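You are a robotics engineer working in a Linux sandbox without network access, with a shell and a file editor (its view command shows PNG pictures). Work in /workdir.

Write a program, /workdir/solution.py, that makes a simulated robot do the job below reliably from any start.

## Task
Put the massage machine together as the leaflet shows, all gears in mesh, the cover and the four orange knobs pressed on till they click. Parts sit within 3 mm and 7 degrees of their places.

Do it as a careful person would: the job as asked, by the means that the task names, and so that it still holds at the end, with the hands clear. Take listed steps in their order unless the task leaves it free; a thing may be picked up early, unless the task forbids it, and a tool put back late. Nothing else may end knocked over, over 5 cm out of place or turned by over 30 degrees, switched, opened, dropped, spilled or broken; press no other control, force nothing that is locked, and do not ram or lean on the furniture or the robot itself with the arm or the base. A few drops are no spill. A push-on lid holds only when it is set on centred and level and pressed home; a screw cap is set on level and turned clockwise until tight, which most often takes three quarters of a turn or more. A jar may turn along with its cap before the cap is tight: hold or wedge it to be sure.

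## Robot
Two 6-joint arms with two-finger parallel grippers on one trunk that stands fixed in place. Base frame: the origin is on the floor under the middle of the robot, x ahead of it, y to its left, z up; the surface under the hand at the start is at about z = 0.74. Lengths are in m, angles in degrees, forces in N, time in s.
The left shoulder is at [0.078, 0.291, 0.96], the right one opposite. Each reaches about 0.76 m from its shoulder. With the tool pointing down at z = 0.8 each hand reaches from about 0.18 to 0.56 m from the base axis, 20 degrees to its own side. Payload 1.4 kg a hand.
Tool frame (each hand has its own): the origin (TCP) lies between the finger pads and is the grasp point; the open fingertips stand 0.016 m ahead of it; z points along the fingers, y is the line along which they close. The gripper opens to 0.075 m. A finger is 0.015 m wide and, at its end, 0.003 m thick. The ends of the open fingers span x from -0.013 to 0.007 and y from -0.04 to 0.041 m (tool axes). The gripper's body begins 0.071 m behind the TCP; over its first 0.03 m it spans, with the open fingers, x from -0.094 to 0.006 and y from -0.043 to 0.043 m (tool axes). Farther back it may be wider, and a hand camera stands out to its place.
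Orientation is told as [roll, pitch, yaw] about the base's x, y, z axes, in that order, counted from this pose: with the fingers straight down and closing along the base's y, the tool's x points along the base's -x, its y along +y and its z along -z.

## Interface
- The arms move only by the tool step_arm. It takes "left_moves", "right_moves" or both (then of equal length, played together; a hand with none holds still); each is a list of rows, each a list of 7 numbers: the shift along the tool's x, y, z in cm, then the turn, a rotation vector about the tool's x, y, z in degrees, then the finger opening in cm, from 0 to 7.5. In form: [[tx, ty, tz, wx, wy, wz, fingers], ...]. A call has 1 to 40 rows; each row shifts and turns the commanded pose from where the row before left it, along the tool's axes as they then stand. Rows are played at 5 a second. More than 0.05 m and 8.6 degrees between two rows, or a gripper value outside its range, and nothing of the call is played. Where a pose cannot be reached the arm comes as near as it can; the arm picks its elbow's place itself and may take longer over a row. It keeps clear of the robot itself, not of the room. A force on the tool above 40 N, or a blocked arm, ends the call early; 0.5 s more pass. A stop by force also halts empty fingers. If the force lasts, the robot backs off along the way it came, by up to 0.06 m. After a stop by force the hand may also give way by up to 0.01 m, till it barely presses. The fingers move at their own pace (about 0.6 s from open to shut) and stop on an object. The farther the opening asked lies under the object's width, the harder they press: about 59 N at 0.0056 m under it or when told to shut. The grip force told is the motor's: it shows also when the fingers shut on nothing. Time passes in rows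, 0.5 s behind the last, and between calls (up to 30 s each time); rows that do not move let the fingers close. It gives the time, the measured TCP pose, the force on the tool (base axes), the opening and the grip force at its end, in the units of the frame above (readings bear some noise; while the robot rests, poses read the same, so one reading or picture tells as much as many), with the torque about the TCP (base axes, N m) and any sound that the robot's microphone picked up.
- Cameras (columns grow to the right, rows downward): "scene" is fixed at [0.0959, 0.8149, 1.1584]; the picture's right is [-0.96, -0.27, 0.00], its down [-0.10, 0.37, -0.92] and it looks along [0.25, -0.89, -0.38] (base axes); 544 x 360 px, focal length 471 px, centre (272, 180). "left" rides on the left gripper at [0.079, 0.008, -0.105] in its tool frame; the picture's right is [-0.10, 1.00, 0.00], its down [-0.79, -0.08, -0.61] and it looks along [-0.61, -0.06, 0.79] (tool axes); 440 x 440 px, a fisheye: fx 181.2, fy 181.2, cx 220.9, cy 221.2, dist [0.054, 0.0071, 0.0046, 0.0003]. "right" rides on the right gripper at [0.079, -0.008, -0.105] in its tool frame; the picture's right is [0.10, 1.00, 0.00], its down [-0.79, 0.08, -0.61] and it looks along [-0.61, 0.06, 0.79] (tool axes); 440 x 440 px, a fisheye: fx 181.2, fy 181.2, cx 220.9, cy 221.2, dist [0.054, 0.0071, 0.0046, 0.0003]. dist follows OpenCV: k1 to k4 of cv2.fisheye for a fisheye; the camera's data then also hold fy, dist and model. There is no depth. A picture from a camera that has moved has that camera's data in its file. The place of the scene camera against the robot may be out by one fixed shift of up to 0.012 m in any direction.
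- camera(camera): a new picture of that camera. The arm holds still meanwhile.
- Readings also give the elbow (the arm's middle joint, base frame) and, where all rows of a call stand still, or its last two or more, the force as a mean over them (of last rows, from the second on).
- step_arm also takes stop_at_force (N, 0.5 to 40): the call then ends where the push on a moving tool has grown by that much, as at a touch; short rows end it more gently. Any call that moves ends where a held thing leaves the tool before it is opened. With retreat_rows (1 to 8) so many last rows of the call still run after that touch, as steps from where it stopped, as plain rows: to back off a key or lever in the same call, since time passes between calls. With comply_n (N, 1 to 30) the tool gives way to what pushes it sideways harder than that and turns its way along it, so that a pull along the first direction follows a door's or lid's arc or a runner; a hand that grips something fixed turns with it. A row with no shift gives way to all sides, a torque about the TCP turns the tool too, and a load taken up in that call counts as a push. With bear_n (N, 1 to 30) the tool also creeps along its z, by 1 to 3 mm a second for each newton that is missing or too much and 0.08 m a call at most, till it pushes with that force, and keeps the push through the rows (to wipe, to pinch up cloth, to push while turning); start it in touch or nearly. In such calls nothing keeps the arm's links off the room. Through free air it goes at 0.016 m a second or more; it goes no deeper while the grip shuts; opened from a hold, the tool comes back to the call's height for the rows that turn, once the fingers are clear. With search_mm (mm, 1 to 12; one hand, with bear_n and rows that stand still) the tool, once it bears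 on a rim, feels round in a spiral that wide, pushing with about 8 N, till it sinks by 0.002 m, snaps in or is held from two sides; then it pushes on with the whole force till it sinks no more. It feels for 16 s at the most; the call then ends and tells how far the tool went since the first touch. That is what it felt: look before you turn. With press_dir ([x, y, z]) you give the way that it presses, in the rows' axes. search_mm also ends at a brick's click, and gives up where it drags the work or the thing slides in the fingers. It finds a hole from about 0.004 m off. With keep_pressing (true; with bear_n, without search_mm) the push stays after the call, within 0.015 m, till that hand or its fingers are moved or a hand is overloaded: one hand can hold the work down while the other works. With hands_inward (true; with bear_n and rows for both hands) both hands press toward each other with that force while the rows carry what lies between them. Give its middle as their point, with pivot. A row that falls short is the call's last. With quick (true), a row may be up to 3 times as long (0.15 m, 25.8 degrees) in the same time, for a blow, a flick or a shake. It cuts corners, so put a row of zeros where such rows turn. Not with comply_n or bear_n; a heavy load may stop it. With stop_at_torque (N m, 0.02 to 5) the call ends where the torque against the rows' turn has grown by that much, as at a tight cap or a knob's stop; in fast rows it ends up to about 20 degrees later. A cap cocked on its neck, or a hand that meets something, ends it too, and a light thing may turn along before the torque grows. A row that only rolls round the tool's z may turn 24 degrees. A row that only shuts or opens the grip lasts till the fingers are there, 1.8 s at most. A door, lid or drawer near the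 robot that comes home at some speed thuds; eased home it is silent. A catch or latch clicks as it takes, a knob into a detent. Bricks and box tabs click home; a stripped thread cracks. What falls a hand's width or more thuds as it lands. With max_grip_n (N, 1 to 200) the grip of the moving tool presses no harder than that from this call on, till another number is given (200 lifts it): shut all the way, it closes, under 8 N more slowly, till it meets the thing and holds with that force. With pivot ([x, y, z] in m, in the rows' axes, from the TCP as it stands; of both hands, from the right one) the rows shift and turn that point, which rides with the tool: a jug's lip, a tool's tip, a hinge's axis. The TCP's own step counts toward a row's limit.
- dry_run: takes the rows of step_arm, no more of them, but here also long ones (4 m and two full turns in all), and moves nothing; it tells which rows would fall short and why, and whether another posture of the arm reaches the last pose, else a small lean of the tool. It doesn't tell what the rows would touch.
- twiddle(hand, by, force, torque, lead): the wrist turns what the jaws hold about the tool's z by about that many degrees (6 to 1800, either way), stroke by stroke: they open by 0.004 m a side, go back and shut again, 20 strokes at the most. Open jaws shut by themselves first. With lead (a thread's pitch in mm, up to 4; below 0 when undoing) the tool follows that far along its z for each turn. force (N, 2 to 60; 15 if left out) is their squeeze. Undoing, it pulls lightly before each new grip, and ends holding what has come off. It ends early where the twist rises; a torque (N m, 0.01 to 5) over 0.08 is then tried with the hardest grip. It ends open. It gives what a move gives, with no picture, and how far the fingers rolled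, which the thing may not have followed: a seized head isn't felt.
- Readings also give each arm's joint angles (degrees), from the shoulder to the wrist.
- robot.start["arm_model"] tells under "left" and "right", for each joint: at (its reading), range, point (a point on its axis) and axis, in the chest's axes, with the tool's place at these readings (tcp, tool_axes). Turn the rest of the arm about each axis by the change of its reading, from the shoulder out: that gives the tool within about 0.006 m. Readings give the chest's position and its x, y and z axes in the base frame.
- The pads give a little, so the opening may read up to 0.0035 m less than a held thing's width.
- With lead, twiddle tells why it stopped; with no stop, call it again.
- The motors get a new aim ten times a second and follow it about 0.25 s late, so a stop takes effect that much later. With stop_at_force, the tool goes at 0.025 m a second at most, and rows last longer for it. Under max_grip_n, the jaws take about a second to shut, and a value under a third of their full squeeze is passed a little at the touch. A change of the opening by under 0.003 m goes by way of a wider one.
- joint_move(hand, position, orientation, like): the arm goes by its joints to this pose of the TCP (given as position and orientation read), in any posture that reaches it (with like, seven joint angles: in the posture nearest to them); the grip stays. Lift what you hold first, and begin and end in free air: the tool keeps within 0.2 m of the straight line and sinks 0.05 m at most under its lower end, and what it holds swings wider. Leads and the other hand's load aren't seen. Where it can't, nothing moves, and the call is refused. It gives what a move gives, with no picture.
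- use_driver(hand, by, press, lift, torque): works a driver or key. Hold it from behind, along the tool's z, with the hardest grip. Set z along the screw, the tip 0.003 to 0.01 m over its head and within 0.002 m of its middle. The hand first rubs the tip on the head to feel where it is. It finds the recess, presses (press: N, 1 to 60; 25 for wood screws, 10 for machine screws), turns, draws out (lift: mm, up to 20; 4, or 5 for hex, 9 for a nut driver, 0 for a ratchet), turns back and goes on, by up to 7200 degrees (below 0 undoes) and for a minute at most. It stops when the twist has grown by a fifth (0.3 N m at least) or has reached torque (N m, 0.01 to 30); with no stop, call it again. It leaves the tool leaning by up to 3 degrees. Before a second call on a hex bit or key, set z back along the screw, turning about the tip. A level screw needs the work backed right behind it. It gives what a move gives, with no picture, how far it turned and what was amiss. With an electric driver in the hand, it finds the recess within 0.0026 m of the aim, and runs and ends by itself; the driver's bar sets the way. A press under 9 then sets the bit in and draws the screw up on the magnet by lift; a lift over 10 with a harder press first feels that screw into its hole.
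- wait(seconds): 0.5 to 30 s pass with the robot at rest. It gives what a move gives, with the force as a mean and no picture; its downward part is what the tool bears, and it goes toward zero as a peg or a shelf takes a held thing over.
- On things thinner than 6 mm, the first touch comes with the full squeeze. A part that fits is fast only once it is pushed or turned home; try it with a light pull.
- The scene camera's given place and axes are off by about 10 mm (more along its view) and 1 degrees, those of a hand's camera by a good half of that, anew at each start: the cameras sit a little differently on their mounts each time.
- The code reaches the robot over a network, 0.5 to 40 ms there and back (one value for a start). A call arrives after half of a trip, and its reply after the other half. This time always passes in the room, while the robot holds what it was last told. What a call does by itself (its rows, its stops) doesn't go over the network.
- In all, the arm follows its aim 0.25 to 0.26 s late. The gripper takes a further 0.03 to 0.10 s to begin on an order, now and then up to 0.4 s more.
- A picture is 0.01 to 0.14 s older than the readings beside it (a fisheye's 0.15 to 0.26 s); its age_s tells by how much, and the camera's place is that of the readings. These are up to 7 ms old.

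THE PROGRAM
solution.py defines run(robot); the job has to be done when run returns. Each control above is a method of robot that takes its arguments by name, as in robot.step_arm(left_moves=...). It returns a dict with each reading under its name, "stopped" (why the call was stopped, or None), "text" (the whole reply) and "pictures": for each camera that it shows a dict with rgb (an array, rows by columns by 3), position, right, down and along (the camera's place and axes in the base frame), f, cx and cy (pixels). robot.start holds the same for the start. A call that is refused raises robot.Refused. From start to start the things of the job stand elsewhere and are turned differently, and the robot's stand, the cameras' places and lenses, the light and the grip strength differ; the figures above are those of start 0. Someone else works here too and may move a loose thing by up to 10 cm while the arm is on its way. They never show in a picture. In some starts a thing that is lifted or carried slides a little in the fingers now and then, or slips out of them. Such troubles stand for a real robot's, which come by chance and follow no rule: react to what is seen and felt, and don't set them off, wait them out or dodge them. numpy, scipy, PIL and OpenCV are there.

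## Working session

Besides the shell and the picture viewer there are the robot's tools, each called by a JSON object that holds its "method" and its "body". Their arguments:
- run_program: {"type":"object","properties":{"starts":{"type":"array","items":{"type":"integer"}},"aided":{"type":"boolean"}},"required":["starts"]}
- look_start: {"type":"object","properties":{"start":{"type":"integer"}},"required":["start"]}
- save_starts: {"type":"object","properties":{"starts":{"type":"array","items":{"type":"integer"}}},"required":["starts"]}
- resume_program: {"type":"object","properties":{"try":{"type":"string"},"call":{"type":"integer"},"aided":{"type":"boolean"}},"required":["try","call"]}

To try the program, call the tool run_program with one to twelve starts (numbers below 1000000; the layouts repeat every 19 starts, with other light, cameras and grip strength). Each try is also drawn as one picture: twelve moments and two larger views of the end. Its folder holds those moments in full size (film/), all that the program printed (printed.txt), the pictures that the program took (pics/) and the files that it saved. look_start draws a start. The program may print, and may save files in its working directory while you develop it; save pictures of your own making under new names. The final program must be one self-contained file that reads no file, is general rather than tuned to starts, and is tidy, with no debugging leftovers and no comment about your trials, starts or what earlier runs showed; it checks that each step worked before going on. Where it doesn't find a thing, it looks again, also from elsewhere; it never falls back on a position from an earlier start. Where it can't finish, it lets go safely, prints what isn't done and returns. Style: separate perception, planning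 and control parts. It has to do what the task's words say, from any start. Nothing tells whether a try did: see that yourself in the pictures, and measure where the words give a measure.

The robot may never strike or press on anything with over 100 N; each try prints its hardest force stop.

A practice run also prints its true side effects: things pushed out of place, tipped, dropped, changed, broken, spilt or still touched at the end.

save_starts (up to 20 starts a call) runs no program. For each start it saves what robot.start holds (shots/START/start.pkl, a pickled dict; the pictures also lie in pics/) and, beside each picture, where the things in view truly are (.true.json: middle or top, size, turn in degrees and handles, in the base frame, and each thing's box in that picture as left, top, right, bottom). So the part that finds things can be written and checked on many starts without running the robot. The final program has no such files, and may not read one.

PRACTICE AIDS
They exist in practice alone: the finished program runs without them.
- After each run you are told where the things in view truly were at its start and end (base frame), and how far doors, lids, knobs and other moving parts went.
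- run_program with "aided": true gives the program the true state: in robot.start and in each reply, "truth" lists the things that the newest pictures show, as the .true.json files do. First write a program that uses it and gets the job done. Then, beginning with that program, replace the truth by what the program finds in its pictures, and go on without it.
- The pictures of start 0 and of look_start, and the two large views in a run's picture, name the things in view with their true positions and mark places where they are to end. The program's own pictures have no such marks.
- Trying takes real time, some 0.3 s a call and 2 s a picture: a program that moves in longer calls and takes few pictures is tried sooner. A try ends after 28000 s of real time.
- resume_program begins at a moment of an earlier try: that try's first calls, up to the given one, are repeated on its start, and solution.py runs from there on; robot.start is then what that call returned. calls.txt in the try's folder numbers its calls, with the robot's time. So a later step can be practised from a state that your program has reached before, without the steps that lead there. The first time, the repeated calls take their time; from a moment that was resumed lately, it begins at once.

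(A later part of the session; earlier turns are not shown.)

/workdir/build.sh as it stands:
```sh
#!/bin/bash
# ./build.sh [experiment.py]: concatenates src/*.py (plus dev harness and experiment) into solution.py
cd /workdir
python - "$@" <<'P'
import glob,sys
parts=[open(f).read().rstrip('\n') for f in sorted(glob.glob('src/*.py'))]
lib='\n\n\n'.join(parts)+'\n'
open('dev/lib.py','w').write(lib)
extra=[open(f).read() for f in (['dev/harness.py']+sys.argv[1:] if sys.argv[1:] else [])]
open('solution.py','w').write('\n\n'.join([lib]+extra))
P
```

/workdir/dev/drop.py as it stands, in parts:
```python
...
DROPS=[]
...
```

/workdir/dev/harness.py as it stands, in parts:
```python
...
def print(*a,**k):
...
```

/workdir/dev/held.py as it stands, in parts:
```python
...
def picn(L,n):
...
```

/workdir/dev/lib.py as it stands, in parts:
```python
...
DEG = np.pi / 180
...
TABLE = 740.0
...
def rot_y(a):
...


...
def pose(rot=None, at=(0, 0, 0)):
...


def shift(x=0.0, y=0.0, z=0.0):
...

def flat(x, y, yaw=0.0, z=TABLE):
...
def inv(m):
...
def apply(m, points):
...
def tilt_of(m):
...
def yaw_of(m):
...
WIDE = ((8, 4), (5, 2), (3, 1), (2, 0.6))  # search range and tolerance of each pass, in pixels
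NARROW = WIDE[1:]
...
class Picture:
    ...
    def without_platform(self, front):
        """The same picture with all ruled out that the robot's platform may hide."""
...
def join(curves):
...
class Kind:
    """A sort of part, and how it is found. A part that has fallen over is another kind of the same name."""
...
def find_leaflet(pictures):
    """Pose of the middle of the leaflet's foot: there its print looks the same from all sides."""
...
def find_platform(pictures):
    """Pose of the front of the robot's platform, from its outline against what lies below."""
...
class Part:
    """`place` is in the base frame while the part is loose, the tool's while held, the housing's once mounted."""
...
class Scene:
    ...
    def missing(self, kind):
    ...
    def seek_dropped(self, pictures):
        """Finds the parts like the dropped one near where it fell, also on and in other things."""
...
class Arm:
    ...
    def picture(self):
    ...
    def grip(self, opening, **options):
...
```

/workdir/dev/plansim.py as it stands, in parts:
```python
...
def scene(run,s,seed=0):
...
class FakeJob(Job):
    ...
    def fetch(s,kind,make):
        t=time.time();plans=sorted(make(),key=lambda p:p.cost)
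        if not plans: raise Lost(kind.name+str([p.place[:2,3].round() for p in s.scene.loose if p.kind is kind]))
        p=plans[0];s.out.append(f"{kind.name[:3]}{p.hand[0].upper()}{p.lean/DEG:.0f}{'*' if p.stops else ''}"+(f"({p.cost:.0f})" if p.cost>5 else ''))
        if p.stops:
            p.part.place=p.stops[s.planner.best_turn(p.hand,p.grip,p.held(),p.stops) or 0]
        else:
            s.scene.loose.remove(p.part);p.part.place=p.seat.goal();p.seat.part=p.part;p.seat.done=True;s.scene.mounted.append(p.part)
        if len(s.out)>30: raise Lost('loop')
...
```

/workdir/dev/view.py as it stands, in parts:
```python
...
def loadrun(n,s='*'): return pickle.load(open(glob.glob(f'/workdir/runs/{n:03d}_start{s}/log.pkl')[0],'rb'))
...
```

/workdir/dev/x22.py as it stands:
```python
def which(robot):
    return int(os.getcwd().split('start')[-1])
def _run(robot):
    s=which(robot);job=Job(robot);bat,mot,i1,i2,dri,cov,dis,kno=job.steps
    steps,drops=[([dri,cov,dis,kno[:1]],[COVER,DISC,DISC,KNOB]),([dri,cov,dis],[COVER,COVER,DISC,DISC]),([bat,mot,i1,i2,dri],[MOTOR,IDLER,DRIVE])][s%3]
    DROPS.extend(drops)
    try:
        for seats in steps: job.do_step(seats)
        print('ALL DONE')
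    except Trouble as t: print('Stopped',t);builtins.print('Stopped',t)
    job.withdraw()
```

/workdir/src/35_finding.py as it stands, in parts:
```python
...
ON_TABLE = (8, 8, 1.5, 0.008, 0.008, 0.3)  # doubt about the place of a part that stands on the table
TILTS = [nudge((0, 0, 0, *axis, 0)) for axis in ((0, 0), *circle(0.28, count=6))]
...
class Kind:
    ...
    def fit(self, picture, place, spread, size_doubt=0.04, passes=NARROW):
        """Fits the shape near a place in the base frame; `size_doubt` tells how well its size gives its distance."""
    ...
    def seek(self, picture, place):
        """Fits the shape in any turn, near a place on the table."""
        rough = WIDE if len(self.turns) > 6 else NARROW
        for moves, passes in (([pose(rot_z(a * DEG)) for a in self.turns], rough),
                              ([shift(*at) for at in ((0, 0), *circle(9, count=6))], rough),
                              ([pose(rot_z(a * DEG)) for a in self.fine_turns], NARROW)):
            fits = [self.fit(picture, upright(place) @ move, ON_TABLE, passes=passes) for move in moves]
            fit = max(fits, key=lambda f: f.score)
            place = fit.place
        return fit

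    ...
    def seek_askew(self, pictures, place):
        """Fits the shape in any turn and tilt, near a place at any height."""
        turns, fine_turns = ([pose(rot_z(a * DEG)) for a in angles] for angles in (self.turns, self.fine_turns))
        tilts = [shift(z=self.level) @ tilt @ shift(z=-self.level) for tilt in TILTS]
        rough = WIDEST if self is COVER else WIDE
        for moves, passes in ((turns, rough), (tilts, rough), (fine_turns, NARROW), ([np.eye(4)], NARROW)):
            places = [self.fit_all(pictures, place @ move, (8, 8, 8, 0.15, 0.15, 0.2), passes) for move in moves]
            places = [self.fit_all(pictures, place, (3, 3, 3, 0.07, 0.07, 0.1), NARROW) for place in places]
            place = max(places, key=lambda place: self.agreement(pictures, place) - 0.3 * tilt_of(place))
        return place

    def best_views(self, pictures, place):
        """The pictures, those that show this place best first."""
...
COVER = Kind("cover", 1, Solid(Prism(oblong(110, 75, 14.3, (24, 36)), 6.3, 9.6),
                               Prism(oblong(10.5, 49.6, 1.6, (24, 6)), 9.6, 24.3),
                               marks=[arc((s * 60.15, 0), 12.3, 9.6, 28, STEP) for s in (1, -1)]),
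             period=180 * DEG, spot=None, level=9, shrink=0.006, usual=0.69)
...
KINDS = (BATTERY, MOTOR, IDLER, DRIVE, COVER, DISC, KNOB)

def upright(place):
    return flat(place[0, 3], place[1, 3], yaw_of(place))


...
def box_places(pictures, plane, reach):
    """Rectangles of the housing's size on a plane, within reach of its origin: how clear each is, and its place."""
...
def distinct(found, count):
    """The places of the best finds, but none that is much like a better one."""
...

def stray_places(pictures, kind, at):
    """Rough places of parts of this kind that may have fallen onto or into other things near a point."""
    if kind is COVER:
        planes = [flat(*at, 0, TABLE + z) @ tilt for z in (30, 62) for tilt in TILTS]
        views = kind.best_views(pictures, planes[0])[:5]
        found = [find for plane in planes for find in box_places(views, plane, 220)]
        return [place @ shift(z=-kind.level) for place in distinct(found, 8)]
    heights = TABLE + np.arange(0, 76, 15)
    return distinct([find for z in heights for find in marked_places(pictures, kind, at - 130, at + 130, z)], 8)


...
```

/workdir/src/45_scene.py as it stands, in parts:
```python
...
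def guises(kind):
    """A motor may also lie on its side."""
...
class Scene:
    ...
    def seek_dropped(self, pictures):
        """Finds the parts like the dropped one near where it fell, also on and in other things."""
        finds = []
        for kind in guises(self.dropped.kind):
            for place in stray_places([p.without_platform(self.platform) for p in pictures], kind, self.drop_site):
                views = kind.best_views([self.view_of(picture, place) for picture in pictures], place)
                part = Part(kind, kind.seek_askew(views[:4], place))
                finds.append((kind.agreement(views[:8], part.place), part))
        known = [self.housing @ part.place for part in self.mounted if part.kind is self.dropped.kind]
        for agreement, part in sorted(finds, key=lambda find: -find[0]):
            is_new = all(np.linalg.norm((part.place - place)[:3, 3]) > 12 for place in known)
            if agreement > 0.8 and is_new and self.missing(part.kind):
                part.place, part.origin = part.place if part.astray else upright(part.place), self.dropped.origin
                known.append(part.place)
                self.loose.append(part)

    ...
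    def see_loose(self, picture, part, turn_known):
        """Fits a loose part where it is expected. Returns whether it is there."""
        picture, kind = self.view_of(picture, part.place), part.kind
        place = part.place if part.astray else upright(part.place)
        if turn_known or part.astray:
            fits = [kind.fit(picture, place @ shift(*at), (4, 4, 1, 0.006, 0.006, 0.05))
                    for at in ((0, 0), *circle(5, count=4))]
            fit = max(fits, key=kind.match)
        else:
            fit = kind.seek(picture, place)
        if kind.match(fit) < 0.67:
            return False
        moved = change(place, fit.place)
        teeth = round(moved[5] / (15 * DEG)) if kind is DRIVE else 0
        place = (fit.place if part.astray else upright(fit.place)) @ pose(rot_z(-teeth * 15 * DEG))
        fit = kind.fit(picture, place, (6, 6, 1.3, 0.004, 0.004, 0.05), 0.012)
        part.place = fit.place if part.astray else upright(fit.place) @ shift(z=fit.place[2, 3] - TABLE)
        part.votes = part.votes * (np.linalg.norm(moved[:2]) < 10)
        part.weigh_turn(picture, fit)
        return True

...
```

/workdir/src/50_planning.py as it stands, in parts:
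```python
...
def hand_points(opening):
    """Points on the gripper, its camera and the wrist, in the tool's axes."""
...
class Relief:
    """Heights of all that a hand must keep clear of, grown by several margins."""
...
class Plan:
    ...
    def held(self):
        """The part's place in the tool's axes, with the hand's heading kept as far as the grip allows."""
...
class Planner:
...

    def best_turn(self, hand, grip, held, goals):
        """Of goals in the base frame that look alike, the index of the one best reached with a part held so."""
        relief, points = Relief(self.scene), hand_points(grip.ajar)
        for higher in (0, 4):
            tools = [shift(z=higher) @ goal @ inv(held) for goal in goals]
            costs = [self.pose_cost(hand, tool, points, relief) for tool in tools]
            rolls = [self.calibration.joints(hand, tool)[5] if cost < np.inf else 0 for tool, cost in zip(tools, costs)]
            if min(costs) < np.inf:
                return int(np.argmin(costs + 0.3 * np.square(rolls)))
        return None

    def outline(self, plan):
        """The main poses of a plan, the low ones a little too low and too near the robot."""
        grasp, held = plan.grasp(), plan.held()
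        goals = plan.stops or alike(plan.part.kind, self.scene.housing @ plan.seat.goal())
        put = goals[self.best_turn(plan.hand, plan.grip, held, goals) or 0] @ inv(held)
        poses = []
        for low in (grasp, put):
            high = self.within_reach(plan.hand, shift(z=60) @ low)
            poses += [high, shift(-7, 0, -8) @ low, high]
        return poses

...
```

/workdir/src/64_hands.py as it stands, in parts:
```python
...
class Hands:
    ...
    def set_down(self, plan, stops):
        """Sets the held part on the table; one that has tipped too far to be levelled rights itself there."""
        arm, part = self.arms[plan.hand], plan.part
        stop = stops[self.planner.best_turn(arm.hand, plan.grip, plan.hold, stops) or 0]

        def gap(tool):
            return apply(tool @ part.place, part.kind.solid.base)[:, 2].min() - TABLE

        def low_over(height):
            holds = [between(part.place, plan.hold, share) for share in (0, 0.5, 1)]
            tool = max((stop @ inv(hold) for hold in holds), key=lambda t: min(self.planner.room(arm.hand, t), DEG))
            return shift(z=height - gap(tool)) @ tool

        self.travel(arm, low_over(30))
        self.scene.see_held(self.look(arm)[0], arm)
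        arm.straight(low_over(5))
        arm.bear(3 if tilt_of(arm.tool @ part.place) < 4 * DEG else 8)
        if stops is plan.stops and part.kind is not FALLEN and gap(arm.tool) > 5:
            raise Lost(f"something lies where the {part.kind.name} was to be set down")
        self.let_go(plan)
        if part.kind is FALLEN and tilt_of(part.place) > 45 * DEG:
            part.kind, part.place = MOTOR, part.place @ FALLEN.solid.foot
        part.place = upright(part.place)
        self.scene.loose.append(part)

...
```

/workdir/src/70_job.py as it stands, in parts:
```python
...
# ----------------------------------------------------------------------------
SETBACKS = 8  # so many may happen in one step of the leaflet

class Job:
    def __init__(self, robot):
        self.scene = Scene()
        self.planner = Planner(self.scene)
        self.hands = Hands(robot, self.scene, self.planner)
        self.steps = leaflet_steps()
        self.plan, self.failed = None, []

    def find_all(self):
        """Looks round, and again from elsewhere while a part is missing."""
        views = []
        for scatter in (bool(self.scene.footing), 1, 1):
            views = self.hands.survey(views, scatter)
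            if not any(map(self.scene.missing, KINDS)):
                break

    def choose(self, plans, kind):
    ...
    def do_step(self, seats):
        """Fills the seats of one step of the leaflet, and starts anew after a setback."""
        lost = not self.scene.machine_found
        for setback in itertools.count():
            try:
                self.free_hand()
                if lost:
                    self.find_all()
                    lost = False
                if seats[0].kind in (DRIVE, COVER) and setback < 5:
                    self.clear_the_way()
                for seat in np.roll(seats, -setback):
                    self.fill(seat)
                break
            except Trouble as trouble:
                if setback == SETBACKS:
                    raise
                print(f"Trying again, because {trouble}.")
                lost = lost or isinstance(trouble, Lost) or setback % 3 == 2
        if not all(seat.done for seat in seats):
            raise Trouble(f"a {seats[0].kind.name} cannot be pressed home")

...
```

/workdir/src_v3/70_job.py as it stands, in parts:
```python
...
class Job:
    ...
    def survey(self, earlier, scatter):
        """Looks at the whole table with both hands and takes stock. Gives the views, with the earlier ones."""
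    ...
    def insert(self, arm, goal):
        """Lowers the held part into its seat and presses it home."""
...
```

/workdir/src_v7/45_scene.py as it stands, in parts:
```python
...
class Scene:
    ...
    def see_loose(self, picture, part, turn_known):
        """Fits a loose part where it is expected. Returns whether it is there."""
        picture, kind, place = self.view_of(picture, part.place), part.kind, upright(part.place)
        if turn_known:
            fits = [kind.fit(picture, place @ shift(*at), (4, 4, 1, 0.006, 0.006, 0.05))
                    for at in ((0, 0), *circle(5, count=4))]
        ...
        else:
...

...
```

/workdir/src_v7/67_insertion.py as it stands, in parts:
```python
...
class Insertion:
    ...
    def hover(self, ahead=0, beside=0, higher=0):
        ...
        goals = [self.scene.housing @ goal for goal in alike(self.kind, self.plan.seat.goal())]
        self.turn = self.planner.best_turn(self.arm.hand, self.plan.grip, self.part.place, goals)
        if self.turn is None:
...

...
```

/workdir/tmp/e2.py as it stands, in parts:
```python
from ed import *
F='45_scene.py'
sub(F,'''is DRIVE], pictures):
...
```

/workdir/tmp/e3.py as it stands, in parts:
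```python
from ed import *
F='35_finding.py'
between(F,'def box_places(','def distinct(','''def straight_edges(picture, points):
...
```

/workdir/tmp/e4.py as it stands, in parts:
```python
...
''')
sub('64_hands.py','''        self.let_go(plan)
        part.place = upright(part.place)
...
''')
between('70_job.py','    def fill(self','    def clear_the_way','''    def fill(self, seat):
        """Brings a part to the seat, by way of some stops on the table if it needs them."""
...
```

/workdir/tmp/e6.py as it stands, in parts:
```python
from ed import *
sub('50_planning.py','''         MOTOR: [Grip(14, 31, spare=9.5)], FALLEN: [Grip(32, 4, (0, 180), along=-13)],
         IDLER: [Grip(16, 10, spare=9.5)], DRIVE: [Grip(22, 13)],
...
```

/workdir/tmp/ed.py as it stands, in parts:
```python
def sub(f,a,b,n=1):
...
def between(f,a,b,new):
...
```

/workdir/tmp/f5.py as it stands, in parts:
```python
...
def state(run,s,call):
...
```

```bash
cd /workdir; cat dev/harness.py; cat src/10_geometry.py | sed -n 1,153p
```

```text
import pickle, os, time, traceback, builtins
np.set_printoptions(precision=1,suppress=True,linewidth=200)
def print(*a,**k):
    with open('dev.txt','a') as f: builtins.print(*a,**k,file=f)
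U=np.array([1,1,1,57.3,57.3,57.3])
class Logged:
    def __init__(s,robot): s._r=robot; s.start=robot.start; s.Refused=robot.Refused; s.log=[('start',{},robot.start)]; s.notes=[]
    def __getattr__(s,name):
        if name.startswith('__'): raise AttributeError(name)
        def f(**k):
            r=getattr(s._r,name)(**k); s.log.append((name,k,r))
            extra={a:b for a,b in r.items() if not a.startswith(('left_','right_','chest','left joints','right joints')) and a not in('text','time','pictures','truth','taken') and not a.startswith('stopped in') and b is not None}
            if name!='dry_run' and extra or name=='dry_run' and 'would fall' in r['text']: print(f"  #{len(s.log)-1} t{r.get('time')}",name,{a:b for a,b in k.items() if 'moves' not in a and a!='press_dir'},str(extra)[:230])
            return r
        return f
    def note(s,**k): s.notes.append(dict(k,call=len(s.log)-1))
    def save(s): pickle.dump((s.log,s.notes),open('log.pkl','wb'))
WORD={'battery':'battery','motor':'motor','idler':'idler','drive gear':'drive','cover':'cover','disc':'disc','knob':'knob'}
def true_rel(job,kind,near):
    "true place of the part of this kind nearest to `near` (housing frame)"
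    T=job.rig.reply.get('truth') or []
    H=[t for t in T if 'housing' in t['name']]
    if H: job.trueH=flat(H[0]['centre'][0]*1e3,H[0]['centre'][1]*1e3,H[0]['yaw']*DEG)
    if not T or not hasattr(job,'trueH'): return None
    C=[(apply(inv(job.trueH),np.array(t['centre'])*1e3)-(0,0,t['size'][2]*500),t) for t in T if WORD[kind.name] in t['name']]
    if not C: return None
    c,t=min(C,key=lambda c:np.linalg.norm(c[0]-near[:3,3]))
    return np.r_[c-near[:3,3],wrap(t['yaw']*DEG-yaw_of(job.trueH)-yaw_of(near),kind.period)/DEG,t['tilt']]
def wrap_method(cls,name,after=None,before=None):
    old=getattr(cls,name)
    def new(self,*a,**k):
        if before: before(self,*a,**k)
        r=old(self,*a,**k)
        if after: after(self,r,*a,**k)
        return r
    setattr(cls,name,new)
JOB=[None]
def ncall(): return len(JOB[0].rig.robot.log)-1
def held_line(job,arm,tag):
    ins=getattr(job,'ins',None)
    if arm.load is None or ins is None or ins.turn is None: return
    g=ins.goal
    m=inv(job.scene.housing)@arm.tool@arm.load.place
    e=np.r_[m[:3,3]-g[:3,3],change(pose(g[:3,:3]),pose(m[:3,:3]))[3:]/DEG]
    print(f'  #{ncall()} {tag} est',e,'true',true_rel(job,arm.load.kind,g) if tag[:4] in('look','held') else '','F',np.array(arm._value('wrist_force')),'w%.1f'%arm.opening)
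def after_look(job,r,arm,*a,**k):
    job.rig.robot.note(kind='look',hand=arm.hand,q=arm.q,play=arm.play,pose=r[0].pose,tool=arm.tool,housing=job.scene.housing,seen=r[1],opening=arm.opening,gains=arm.gains,
        load=arm.load and (arm.load.kind.name,arm.load.place),mounted=[(p.kind.name,p.place) for p in job.scene.mounted],loose=[(p.kind.name,p.place) for p in job.scene.loose])
    held_line(job,arm,'look' if r[1] else 'look(no machine)')
wrap_method(Hands,'look',after_look)
wrap_method(Scene,'see_held',lambda s,r,p,arm:held_line(JOB[0],arm,'held' if r else 'held(not seen)'))
wrap_method(Scene,'see_gripped',lambda s,r,p,arm:print(f'  #{ncall()} gripped',r,'w%.1f'%arm.opening,arm.load.place[:3,3]))
wrap_method(Scene,'see_loose',lambda s,r,p,part,k:print(f'  #{ncall()} loose',r,part.place[:2,3],round(yaw_of(part.place)/DEG),'true-est',true_rel(JOB[0],part.kind,inv(s.housing)@part.place)))
wrap_method(Scene,'take_stock',lambda s,r,*a:print('stock',[(p.kind.name[:3],*p.place[:2,3].round().astype(int).tolist()) for p in s.loose],'housing',s.housing[:2,3],round(yaw_of(s.housing)/DEG),'missing',[k.name for k in KINDS if s.missing(k)]))
wrap_method(Scene,'see_disc_turn',lambda s,r,p,d:print(f'  #{ncall()} disc turn %.1f -> %.1f'%(d.y0/DEG,yaw_of(d.place)/DEG),'true-est',true_rel(JOB[0],DISC,d.place)),lambda s,p,d:setattr(d,'y0',yaw_of(d.place)))
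wrap_method(Arm,'trim',lambda arm,r,tool,*a,**k:print(f'  #{ncall()} trim',arm.miss0,'->',(arm.tool@shift(z=16)-tool@shift(z=16))[:3,3],change(tool,arm.tool)[3:]/DEG,'n',ncall()-arm.n0),
    lambda arm,tool,*a,**k:arm.__dict__.update(n0=ncall(),miss0=(arm.tool@shift(z=16)-tool@shift(z=16))[:3,3]))
wrap_method(Arm,'bear',lambda arm,r,*a,**k:held_line(JOB[0],arm,'bear%g%s'%(a[0],'w' if len(a)>2 else '')))
wrap_method(Part,'weigh_turn',lambda s,r,p,f:s.kind is DRIVE and print('  votes',s.votes))
def before_pick(job,plan):
    job.ins=None;job.plan=plan
    print(f"#{ncall()} t{job.rig.reply['time']:.0f} PICK {plan.part.kind.name} {plan.hand} lean {plan.lean/DEG:.0f} heading {wrap(plan.heading)/DEG:.0f} width {plan.grip.width} cost {plan.cost:.1f}",'via table' if plan.stops else '')
wrap_method(Hands,'pick',None,before_pick)
def before_grip(arm,opening,**k):
    if opening==0 and not JOB[0].ins: print(f'  #{ncall()} at grasp',change(JOB[0].plan.grasp(),arm.tool)[:2],'z %.1f'%(arm.tool-JOB[0].plan.grasp())[2,3])
wrap_method(Arm,'grip',None,before_grip)
wrap_method(Insertion,'__init__',lambda s,r,*a:setattr(JOB[0],'ins',s))
wrap_method(Scene,'see_in_seat',lambda s,r,p,kind,goal:print(f'  #{ncall()} home?' if any(a.load for a in JOB[0].rig.arms.values()) else 'DONE',kind.name,None if r is None else change(goal,r)*U,'true',true_rel(JOB[0],kind,goal)))
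wrap_method(Insertion,'press',None,lambda s,f:print('PRESS',f))
wrap_method(Hands,'__init__',lambda job,r,*a:JOB.__setitem__(0,job))
_run=run
def run(robot):
    robot=Logged(robot)
    try: _run(robot)
    except Exception: print(traceback.format_exc());builtins.print('CRASH')
    finally: robot.save()
wrap_method(Scene,'seek_dropped',lambda s,r,*a:print('STRAYS',s.dropped.kind.name,[('astray' if p.astray else 'table','F'*(p.kind is FALLEN),apply(inv(s.housing),p.place[:3,3]).round().tolist(),round(tilt_of(p.place)/DEG)) for p in s.loose]))
# ----------------------------------------------------------------------------
# Geometry and kinematics (lengths in mm, angles in radians, poses as 4 x 4)
# ----------------------------------------------------------------------------
DEG = np.pi / 180
SIDE = {"left": 1, "right": -1}
DOWN = np.diag([-1.0, 1.0, -1.0])
TABLE = 740.0
PLATFORM = (800.0, 860.0)  # heights of the slab that carries the arms
WRIST_TO_TCP = np.array([44.0, 0.0, 166.3])
JOINT_LOW = np.radians([-140, -88, -65, -178, -88, -118])
JOINT_HIGH = np.radians([140, 118, 85, -2, 88, 118])


def rot_x(a):
    c, s = np.cos(a), np.sin(a)
    return np.array([[1, 0, 0], [0, c, -s], [0, s, c]])


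def rot_y(a):
    c, s = np.cos(a), np.sin(a)
    return np.array([[c, 0, s], [0, 1, 0], [-s, 0, c]])


def rot_z(a):
    c, s = np.cos(a), np.sin(a)
    return np.array([[c, -s, 0], [s, c, 0], [0, 0, 1]])


def pose(rot=None, at=(0, 0, 0)):
    m = np.eye(4)
    if rot is not None:
        m[:3, :3] = rot
    m[:3, 3] = at
    return m


def shift(x=0.0, y=0.0, z=0.0):
    return pose(at=(x, y, z))


def flat(x, y, yaw=0.0, z=TABLE):
    return pose(rot_z(yaw), (x, y, z))


def inv(m):
    return pose(m[:3, :3].T, -m[:3, :3].T @ m[:3, 3])


def apply(m, points):
    return np.asarray(points, float) @ m[:3, :3].T + m[:3, 3]


def nudge(d):
    """Pose from a shift and a rotation vector."""
    return pose(cv2.Rodrigues(np.array(d[3:], float))[0], d[:3])


def change(a, b):
    """Shift and rotation vector that lead from pose a to pose b, in a's axes."""
    m = inv(a) @ b
    sine = np.array([m[2, 1] - m[1, 2], m[0, 2] - m[2, 0], m[1, 0] - m[0, 1]]) / 2
    size = np.linalg.norm(sine)
    angle = np.arctan2(size, (np.trace(m) - 2) / 2)
    turn = sine * angle / max(size, 1e-15) if angle < 3 else Rotation.from_matrix(m[:3, :3]).as_rotvec()
    return np.concatenate([m[:3, 3], turn])


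def between(a, b, u):
    return a @ nudge(change(a, b) * u)


def covariance(spread):
    return np.diag(np.square(spread, dtype=float)) if np.ndim(spread) == 1 else spread


def doubt_at(frame, spread):
    """Covariance of a pose whose doubt is given along and about the axes of a frame fixed to it."""
    r, carry = frame[:3, :3], np.zeros((6, 6))
    carry[:3, :3] = carry[3:, 3:] = r
    carry[:3, 3:] = np.cross(frame[:3, 3], r.T).T
    return carry @ covariance(spread) @ carry.T


def tilt_of(m):
    return np.arccos(np.clip(m[2, 2], -1, 1))


def yaw_of(m):
    return np.arctan2(m[1, 0], m[0, 0])


def wrap(a, period=2 * np.pi):
    return (a + period / 2) % period - period / 2


def unit(v):
    return v / np.linalg.norm(v, axis=-1, keepdims=True)


def tool_pose(at, yaw=0.0, lean=0.0):
    """Fingers down; with lean they point outward, about the line along which they close."""
    return pose(rot_z(yaw) @ rot_y(-lean) @ DOWN, at)


def shoulder_of(hand):
    return np.array([60.0, 300 * SIDE[hand], 960])


def links(hand, q):
    """Frames of the six joints and of the tool."""
    steps = (pose(rot_z(q[0]), shoulder_of(hand)), pose(rot_y(q[1]), (20, 0, 0)),
             pose(rot_y(q[2]), (0, 0, 264)), pose(rot_y(q[3]), (245, 0, 60)),
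             pose(rot_x(q[4]), (0, 0, -74)), pose(rot_z(q[5])), pose(DOWN, DOWN @ WRIST_TO_TCP))
    return list(itertools.accumulate(steps, np.matmul))


def forward(hand, q):
    return links(hand, q)[-1]


def inverse(hand, tool):
    """Joint angles for a tool pose, or None where the arm is too short."""
    w = apply(tool, -WRIST_TO_TCP) - shoulder_of(hand)
    azimuth = np.arctan2(w[1], w[0])
    m = rot_z(-azimuth) @ tool[:3, :3] @ DOWN
    pitch = np.arctan2(m[0, 2], m[2, 2])
    out, up = np.hypot(w[0], w[1]) - 20 + 74 * np.sin(pitch), w[2] + 74 * np.cos(pitch)
    upper, fore = 264.0, np.hypot(245, 60)
    c = (out ** 2 + up ** 2 - upper ** 2 - fore ** 2) / (2 * upper * fore)
    if abs(c) > 1:
        return None
    bend = np.arccos(c)
    shoulder = np.arctan2(out, up) - np.arctan2(fore * np.sin(bend), upper + fore * c)
    elbow = bend - np.pi / 2 + np.arctan2(60, 245)
    return np.array([azimuth, shoulder, elbow, pitch - shoulder - elbow,
                     -np.arcsin(np.clip(m[1, 2], -1, 1)), np.arctan2(m[1, 0], m[1, 1])])


def joint_room(q):
    """Angle left to the nearest end of a joint's range."""
    return -1.0 if q is None else min((q - JOINT_LOW).min(), (JOINT_HIGH - q).min())


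def gravity_torques(frames):
    """Rough torque of the arm's own weight at each joint, in N m."""
    at = [f[:3, 3] for f in frames]
    masses = ((1.0, (at[1] + at[2]) / 2, 1), (1.0, (at[2] + at[3]) / 2, 2), (0.4, at[3], 3),
              (0.4, at[4], 4), (0.7, apply(frames[5], (0, 0, -70)), 5))
    torques = np.zeros(6)
    for j, column in enumerate((2, 1, 1, 1, 0, 2)):
        arm = sum(m * (p - at[j]) for m, p, k in masses if k >= j) * 9.81e-3
        torques[j] = frames[j][1, column] * arm[0] - frames[j][0, column] * arm[1]
    return torques
```

```bash
cd /workdir/tmp; cat > e1.py <<'E'
from ed import *
sub('35_finding.py','''        """Fits the shape in any turn, near a place on the table."""
        rough = WIDE if len(self.turns) > 6 else NARROW
''','''        """Fits the shape in any turn, near a place and on its plane."""
        rough, plane = WIDE if len(self.turns) > 6 else NARROW, place
''')
sub('35_finding.py','self.fit(picture, upright(place) @ move, ON_TABLE, passes=passes)','self.fit(picture, laid_on(plane, place) @ move, ON_TABLE, passes=passes)')
sub('35_finding.py','((turns, rough), (tilts, rough), (fine_turns, NARROW), ([np.eye(4)], NARROW))','((turns, rough), (tilts, rough), ([np.eye(4)], rough), (fine_turns, NARROW))')
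sub('35_finding.py','''def upright(place):
    return flat(place[0, 3], place[1, 3], yaw_of(place))
''','''def laid_on(plane, place):
    """The place, set flat onto the plane of another pose."""
    local = inv(plane) @ place
    return plane @ flat(*local[:2, 3], yaw_of(local), 0)


def upright(place):
    return laid_on(shift(z=TABLE), place)
''')
sub('45_scene.py','if turn_known or part.astray:','if turn_known:')
sub('50_planning.py','''    def best_turn(self, hand, grip, held, goals):
        """Of goals in the base frame that look alike, the index of the one best reached with a part held so."""
        relief, points = Relief(self.scene), hand_points(grip.ajar)
''','''    def best_turn(self, plan, held, goals):
        """Of goals in the base frame that look alike, the index of the one best reached with the part held so."""
        relief, hand, points = Relief(self.scene, plan.part), plan.hand, hand_points(plan.grip.ajar)
''')
sub('50_planning.py','self.best_turn(plan.hand, plan.grip, held, goals)','self.best_turn(plan, held, goals)')
sub('64_hands.py','best_turn(arm.hand, plan.grip, plan.hold, stops)','best_turn(plan, plan.hold, stops)')
sub('67_insertion.py','best_turn(self.arm.hand, self.plan.grip, self.part.place, goals)','best_turn(self.plan, self.part.place, goals)')
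sub('/workdir/dev/plansim.py','best_turn(p.hand,p.grip,p.held(),p.stops)','best_turn(p,p.held(),p.stops)')
between('35_finding.py','def stray_places','    heights = TABLE','''def stray_places(pictures, kind, at, housing):
    """Rough places of parts of this kind that may have fallen onto or into other things near a point."""
    if kind is COVER:
        planes = [flat(*at, 0, TABLE + z) @ tilt for z in (30, 62) for tilt in TILTS]
        planes += [housing @ flat(0, 0, side * 90 * DEG, 56) @ pose(rot_y(slope), (wall, 0, 0))
                   for side, wall in enumerate((110, 75, 110, 75)) for slope in (0.4, 0.58)]
        views = kind.best_views(pictures, planes[0])[:5]
        found = [find for plane in planes for find in box_places(views, plane, 220)]
        return [place @ shift(z=-kind.level) for place in distinct(found, 8)]
''')
sub('45_scene.py','''        finds = []
        for kind in guises(self.dropped.kind):
            for place in stray_places([p.without_platform(self.platform) for p in pictures], kind, self.drop_site):
''','''        finds, clear = [], [picture.without_platform(self.platform) for picture in pictures]
        for kind in guises(self.dropped.kind):
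            for place in stray_places(clear, kind, self.drop_site, self.housing):
''')
E
python e1.py; cd ..; ./build.sh dev/none.py; cat dev/stock.py; grep -n "STRAYS\|DROP\|Trying\|^stock" runs/032_start10/dev.txt | cut -c1-220 | head -40
```

```text
import sys;sys.path.insert(0,'/workdir/dev')
from shw import *
def survey(run,s,a=0,count=14):
    L,N=loadrun(run,s);N=[n for n in N if n['call']>=a][:count]
    sc=Scene();h=N[-1]['housing'];sc.calibration.state[72:]=h[0,3],h[1,3],yaw_of(h)
    P=[picn(L,n) for n in N]
    sc.leaflet,sc.platform=find_leaflet(P),find_platform(P)
    sc.mounted=[Part(KN[k],pl) for k,pl in N[-1]['mounted']]
    return sc,P
def explain(sc,P,kind,at):
    P=[sc.table_only(p) for p in P]
    axes=[np.arange(a-80,a+80,2.) for a in at];pts=np.stack(np.meshgrid(*axes,TABLE+kind.level),-1)[:,:,0]
    V=[TopView(p,pts) for p in P];S=[kind.spot(v) for v in V]
    marks=cv2.GaussianBlur(sum(v.weight*np.maximum(s,0) for v,s in zip(V,S))/(sum(v.weight for v in V)+.1),(0,0),1)
    print('mark',marks[33:48,33:48].max(),'w',np.array([v.weight[40,40] for v in V]),'spot',np.array([s[35:46,35:46].max() for s in S]))
    ims=[]
    for i in np.argsort([-v.weight[40,40] for v in V])[:4]:
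        f=kind.seek(P[i],flat(*at));print(i,'share %.2f'%f.share(least=40),f.count,f.place[:3,3])
        X=apply(f.seen,kind.solid(inv(f.seen)[:3,3])[0]);X=X[P[i].shows(P[i].project(X))]
        ims.append(zoom(P[i],P[i].pixels(np.r_[at,750]),60,330,[X],label=i,gain=1.1))
    save(grid(ims,4))
if __name__=='__main__':
    run,s,a=map(int,sys.argv[1:4]);explain(*survey(run,s,a),KN[sys.argv[4]],list(map(float,sys.argv[5:7])))
2:stock [('bat', 534, -242), ('mot', 545, 1), ('idl', 428, 274), ('idl', 483, -172), ('dri', 590, -86), ('dri', 584, 272), ('cov', 341, -296), ('dis', 305, 212), ('dis', 424, 179), ('kno', 588, 197), ('kno', 275, -118), 
50:DROP cover at [  7.9 -66.5  74.4]
51:Trying again, because test drop.
52:STRAYS cover []
53:stock [('bat', 533, -241), ('mot', 545, 3), ('idl', 426, 273), ('idl', 482, -171), ('dis', 423, 180), ('dis', 304, 213), ('kno', 586, 198)] housing [403.8 -10.1] -90 missing ['cover', 'knob']
54:STRAYS cover []
55:stock [('bat', 536, -242), ('mot', 546, 3), ('idl', 427, 273), ('idl', 486, -172), ('dis', 304, 213), ('dis', 423, 180), ('kno', 586, 198)] housing [405.1  -9.8] -90 missing ['cover', 'knob']
56:STRAYS cover []
57:stock [('bat', 538, -242), ('mot', 546, 3), ('idl', 427, 273), ('idl', 486, -172), ('dis', 305, 213), ('dis', 423, 180), ('kno', 586, 199)] housing [406.  -9.] -90 missing ['cover', 'knob']
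58:Trying again, because no cover was found within reach.
59:STRAYS cover []
60:stock [('bat', 536, -241), ('mot', 546, 3), ('idl', 428, 275), ('idl', 485, -171), ('dis', 425, 179), ('dis', 306, 213), ('kno', 588, 198), ('kno', 188, 339)] housing [405.4  -9.3] -90 missing ['cover', 'knob']
61:STRAYS cover []
62:stock [('bat', 537, -242), ('mot', 547, 3), ('idl', 428, 275), ('idl', 486, -172), ('dis', 425, 179), ('dis', 306, 213), ('kno', 589, 197), ('kno', 218, 311)] housing [405.4  -9.7] -90 missing ['cover', 'knob']
63:STRAYS cover []
64:stock [('bat', 535, -241), ('mot', 547, 4), ('idl', 428, 275), ('idl', 485, -171), ('dis', 305, 213), ('dis', 424, 180), ('kno', 589, 197)] housing [405.5  -9.7] -90 missing ['cover', 'knob']
65:Trying again, because no cover was found within reach.
66:STRAYS cover [('astray', '', [14.0, -131.0, 18.0], 26)]
67:stock [('cov', 275, -24), ('bat', 538, -241), ('mot', 547, 3), ('idl', 429, 274), ('idl', 485, -172), ('dis', 426, 179), ('dis', 306, 213), ('kno', 587, 198)] housing [405.6  -9.8] -90 missing ['knob']
68:STRAYS cover []
69:stock [('bat', 537, -242), ('mot', 547, 2), ('idl', 429, 274), ('idl', 485, -172), ('dis', 426, 179), ('dis', 307, 213), ('kno', 589, 198)] housing [405.8 -10.1] -90 missing ['cover', 'knob']
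70:STRAYS cover []
71:stock [('bat', 537, -242), ('mot', 548, 3), ('idl', 429, 274), ('idl', 486, -172), ('dis', 307, 213), ('dis', 425, 180), ('kno', 588, 198)] housing [406.7  -8.9] -90 missing ['cover', 'knob']
72:Trying again, because no cover was found within reach.
73:STRAYS cover []
74:stock [('bat', 537, -243), ('mot', 548, 2), ('idl', 428, 275), ('idl', 486, -172), ('dis', 425, 180), ('dis', 306, 213), ('kno', 588, 197)] housing [406.3  -9.8] -90 missing ['cover', 'knob']
75:STRAYS cover []
76:stock [('bat', 538, -242), ('mot', 548, 3), ('idl', 428, 275), ('idl', 488, -172), ('dis', 425, 180), ('dis', 307, 213), ('kno', 588, 198)] housing [407.1  -9.3] -90 missing ['cover', 'knob']
77:STRAYS cover []
78:stock [('bat', 538, -243), ('mot', 548, 2), ('idl', 428, 275), ('idl', 487, -173), ('dis', 307, 213), ('dis', 426, 180), ('kno', 589, 198)] housing [406.4  -9.8] -90 missing ['cover', 'knob']
79:Trying again, because no cover was found within reach.
80:STRAYS cover [('astray', '', [15.0, -132.0, 17.0], 26)]
81:stock [('cov', 274, -25), ('bat', 537, -241), ('mot', 547, 3), ('idl', 429, 274), ('idl', 486, -171), ('dis', 306, 213), ('dis', 426, 180), ('kno', 589, 197)] housing [406.4  -9.7] -90 missing ['knob']
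82:STRAYS cover []
83:stock [('bat', 537, -242), ('mot', 547, 3), ('idl', 429, 274), ('idl', 486, -171), ('dis', 306, 213), ('dis', 426, 180), ('kno', 590, 199), ('kno', 217, 327)] housing [406.5  -9.8] -90 missing ['cover', 'knob']
84:STRAYS cover []
85:stock [('bat', 537, -243), ('mot', 547, 2), ('idl', 429, 274), ('idl', 486, -172), ('dis', 307, 213), ('dis', 426, 179), ('kno', 589, 198)] housing [406.5  -9.9] -90 missing ['cover', 'knob']
86:Trying again, because no cover was found within reach.
87:STRAYS cover []
88:stock [('bat', 537, -242), ('mot', 547, 3), ('idl', 429, 273), ('idl', 486, -172), ('dis', 426, 180), ('dis', 308, 213), ('kno', 589, 197)] housing [406.5 -10. ] -90 missing ['cover', 'knob']
```

```bash
cd /workdir/tmp; export OMP_NUM_THREADS=1 OPENBLAS_NUM_THREADS=1; cat > q9.py <<'E'
import sys;sys.path.insert(0,'/workdir/dev')
from stock import *
import time
from multiprocessing import Pool
L,N=loadrun(32,10)
i0=[i for i,n in enumerate(N) if n['load'] and n['load'][0]=='cover'][-1]+1
def one(k):
    t0=time.process_time()
    M=N[i0+14*k:i0+14*k+14]
    sc=Scene();h=M[-1]['housing'];sc.calibration.state[72:]=h[0,3],h[1,3],yaw_of(h)
    P0=[picn(L,n) for n in N[:14]]
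    sc.leaflet,sc.platform=find_leaflet(P0),find_platform(P0)
    P=[picn(L,n) for n in M]
    sc.mounted=[Part(KN[k],pl) for k,pl in M[-1]['mounted']]
    sc.dropped,sc.drop_site=Part(COVER,flat(0,0)),apply(sc.housing,(7.9,-66.5,0))[:2]
    seen=[];old=Kind.agreement
    def ag(k,pics,pl):
        r=old(k,pics,pl)
        if len(pics)==8: seen.append('%.2f'%r)
        return r
    Kind.agreement=ag
    t1=time.process_time()
    sc.seek_dropped(P);Kind.agreement=old
    return f'{k} t{time.process_time()-t1:.0f} '+' '.join(seen)+' => '+' | '.join('%s t%.0f y%.0f'%(apply(inv(sc.housing),p.place[:3,3]).round().astype(int),tilt_of(p.place)/DEG,yaw_of(p.place)/DEG) for p in sc.loose)
with Pool(2) as p:
    for r in p.imap(one,range(8)): print(r,flush=True)
E
time python q9.py
```

```text
0 t32 0.49 0.45 0.36 0.42 0.51 1.07 0.46 0.41 => [  14 -131   18] t25 y90
1 t32 0.49 0.45 0.41 0.46 1.09 0.31 0.36 0.32 => [  14 -132   18] t25 y90
2 t32 0.47 0.52 0.33 0.44 0.43 0.32 0.40 0.30 => 
3 t31 0.50 0.49 0.38 0.34 0.35 0.40 0.28 0.40 => 
4 t30 0.52 0.43 1.05 0.40 0.38 0.35 0.31 0.44 => [  14 -131   17] t26 y90
5 t31 0.46 0.38 0.40 0.46 1.07 0.43 0.36 0.40 => [  14 -131   17] t26 y90
6 t31 0.42 0.39 0.37 1.06 0.33 0.39 0.40 0.29 => [  14 -131   18] t26 y90
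7 t32 0.40 0.40 0.41 0.35 1.08 0.44 0.34 0.40 => [  14 -131   17] t26 y90
real	2m22.498s
user	4m23.787s
sys	0m0.628s
```

```bash
cd /workdir/tmp; cat > e2.py <<'E'
from ed import *
sub('35_finding.py','for place in distinct(found, 8)]\n    heights','for place in distinct(found, 12)]\n    heights')
sub('70_job.py','SETBACKS = 8  # so many may happen in one step of the leaflet','SETBACKS, SURVEYS = 8, 9  # so many may come in one step of the leaflet')
sub('70_job.py','self.plan, self.failed = None, []','self.plan, self.failed, self.surveys = None, [], 0')
sub('70_job.py','''        """Looks round, and again from elsewhere while a part is missing."""
        views = []
        for scatter in (bool(self.scene.footing), 1, 1):
            views = self.hands.survey(views, scatter)
            if not any(map(self.scene.missing, KINDS)):
                break
''','''        """Looks round, and again from elsewhere while a part is missing that no stray one may be hiding."""
        views = []
        for scatter in (bool(self.scene.footing), 1, 1):
            self.surveys += 1
            views = self.hands.survey(views, scatter)
            if not any(map(self.scene.missing, KINDS)) or any(part.astray for part in self.scene.loose):
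                break
''')
sub('70_job.py','lost = not self.scene.machine_found\n','lost, self.surveys = not self.scene.machine_found, 0\n')
sub('70_job.py','if setback == SETBACKS:','if setback == SETBACKS or self.surveys >= SURVEYS:')
E
python e2.py; cd ..; ./build.sh dev/none.py;  export OMP_NUM_THREADS=1 OPENBLAS_NUM_THREADS=1; cd dev; time python stray3.py
```

```text
(0, 'disc', 115) t16 1.13 0.30 0.27 => astray [ 61 -66  65] t1 y101
(0, 'disc', 158) t26 0.96 0.57 0.29 0.95 0.36 => astray [ 31 -57  84] t5 y95
(0, 'knob', 202) t3 1.50 1.43 1.44 => table [181  67  13] t0 y0 | astray [85 33 68] t0 y0
(1, 'cover', 106) t40 0.99 0.30 0.34 0.26 0.23 0.21 0.18 0.30 0.46 0.99 0.28 0.29 => astray [-8 45 69] t14 y-69
(2, 'motor', 88) t24 0.56 0.53 1.07 0.54 0.83 0.63 0.48 => Fastray [-15 -19  35] t21 y98
(2, 'idler', 134) t4 0.96 0.47 => astray [-58 -39  18] t2 y9
(2, 'drive gear', 186) t16 0.22 0.26 0.32 0.27 0.22 0.25 0.23 0.24 => 
(3, 'disc', 327) t35 1.04 0.11 0.26 0.29 0.14 0.09 0.28 => astray [21 30 78] t16 y90
(3, 'disc', 371) t38 1.11 1.01 0.30 0.07 0.34 0.07 0.16 0.11 => table [-163    6   11] t0 y111 | astray [21 30 78] t15 y90
(3, 'knob', 414) t3 1.43 0.55 0.51 0.39 0.45 => astray [-40 -42  68] t0 y0
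(4, 'cover', 85) t40 0.27 0.31 1.19 0.35 0.31 0.29 0.34 0.23 0.35 0.25 0.36 0.39 => table [269 -31  12] t0 y82
(5, 'motor', 68) t11 0.64 1.11 0.46 => Fastray [-75  23  24] t3 y100
(5, 'idler', 112) t3 1.12 => astray [ 17 -52  52] t1 y-1
(5, 'drive gear', 156) t19 0.97 0.46 0.44 0.49 0.48 0.44 0.38 0.41 => astray [-25  31  51] t28 y1
(7, 'cover', 122) t40 1.09 0.34 0.37 0.30 0.26 0.30 0.28 0.36 0.38 0.32 0.31 0.30 => astray [58 32 69] t15 y-87
(9, 'disc', 156) t31 0.98 0.30 0.99 0.19 0.22 0.23 => table [-113  154   11] t0 y98 | astray [-162  -17   17] t6 y74
(9, 'disc', 195) t31 0.97 0.87 1.00 0.35 0.19 0.19 => table [-114  150   11] t0 y100 | astray [-162  -17   17] t6 y74
(10, 'cover', 99) t42 1.01 0.23 0.23 0.19 0.22 0.29 0.25 0.23 0.18 0.25 0.19 0.43 => astray [-19  16  75] t11 y-68
(11, 'motor', 100) t17 0.63 0.55 1.03 0.36 0.58 => Fastray [-30 -21  24] t1 y-107
(11, 'idler', 144) t3 1.19 => astray [-13   1  45] t21 y8
(11, 'drive gear', 189) t20 1.33 0.53 0.48 0.36 0.37 0.49 0.47 0.29 => astray [32 35 35] t11 y1
(13, 'cover', 109) t42 0.99 0.35 0.29 0.36 0.27 0.31 0.38 0.33 0.27 0.40 0.32 0.33 => astray [26 59 64] t14 y82
(14, 'motor', 68) t32 1.00 0.52 0.74 0.50 0.58 0.62 0.87 0.37 0.34 => astray [-70 -30  28] t1 y11
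(14, 'idler', 112) t4 1.05 0.30 => astray [ 87 -17  19] t0 y-0
(14, 'drive gear', 156) t21 0.46 0.24 0.39 0.38 0.33 0.28 0.36 0.41 => 
(124, 'disc', 228) t22 1.10 0.91 0.18 0.31 => table [-190   19   11] t0 y86 | astray [-76 -20  75] t14 y90
real	5m2.582s
user	9m39.639s
sys	0m1.275s
```

```bash
cd /workdir; cat dev/drop.py dev/x22.py > dev/xx.py; echo "SURVEYS=6" >> dev/xx.py; ./build.sh dev/xx.py; python -c "import ast;ast.parse(open('solution.py').read())"; ls -d runs/032*
```

```text
runs/032_start0
runs/032_start1
runs/032_start10
runs/032_start11
runs/032_start13
runs/032_start14
runs/032_start15
runs/032_start2
runs/032_start3
runs/032_start5
runs/032_start7
runs/032_start9
```

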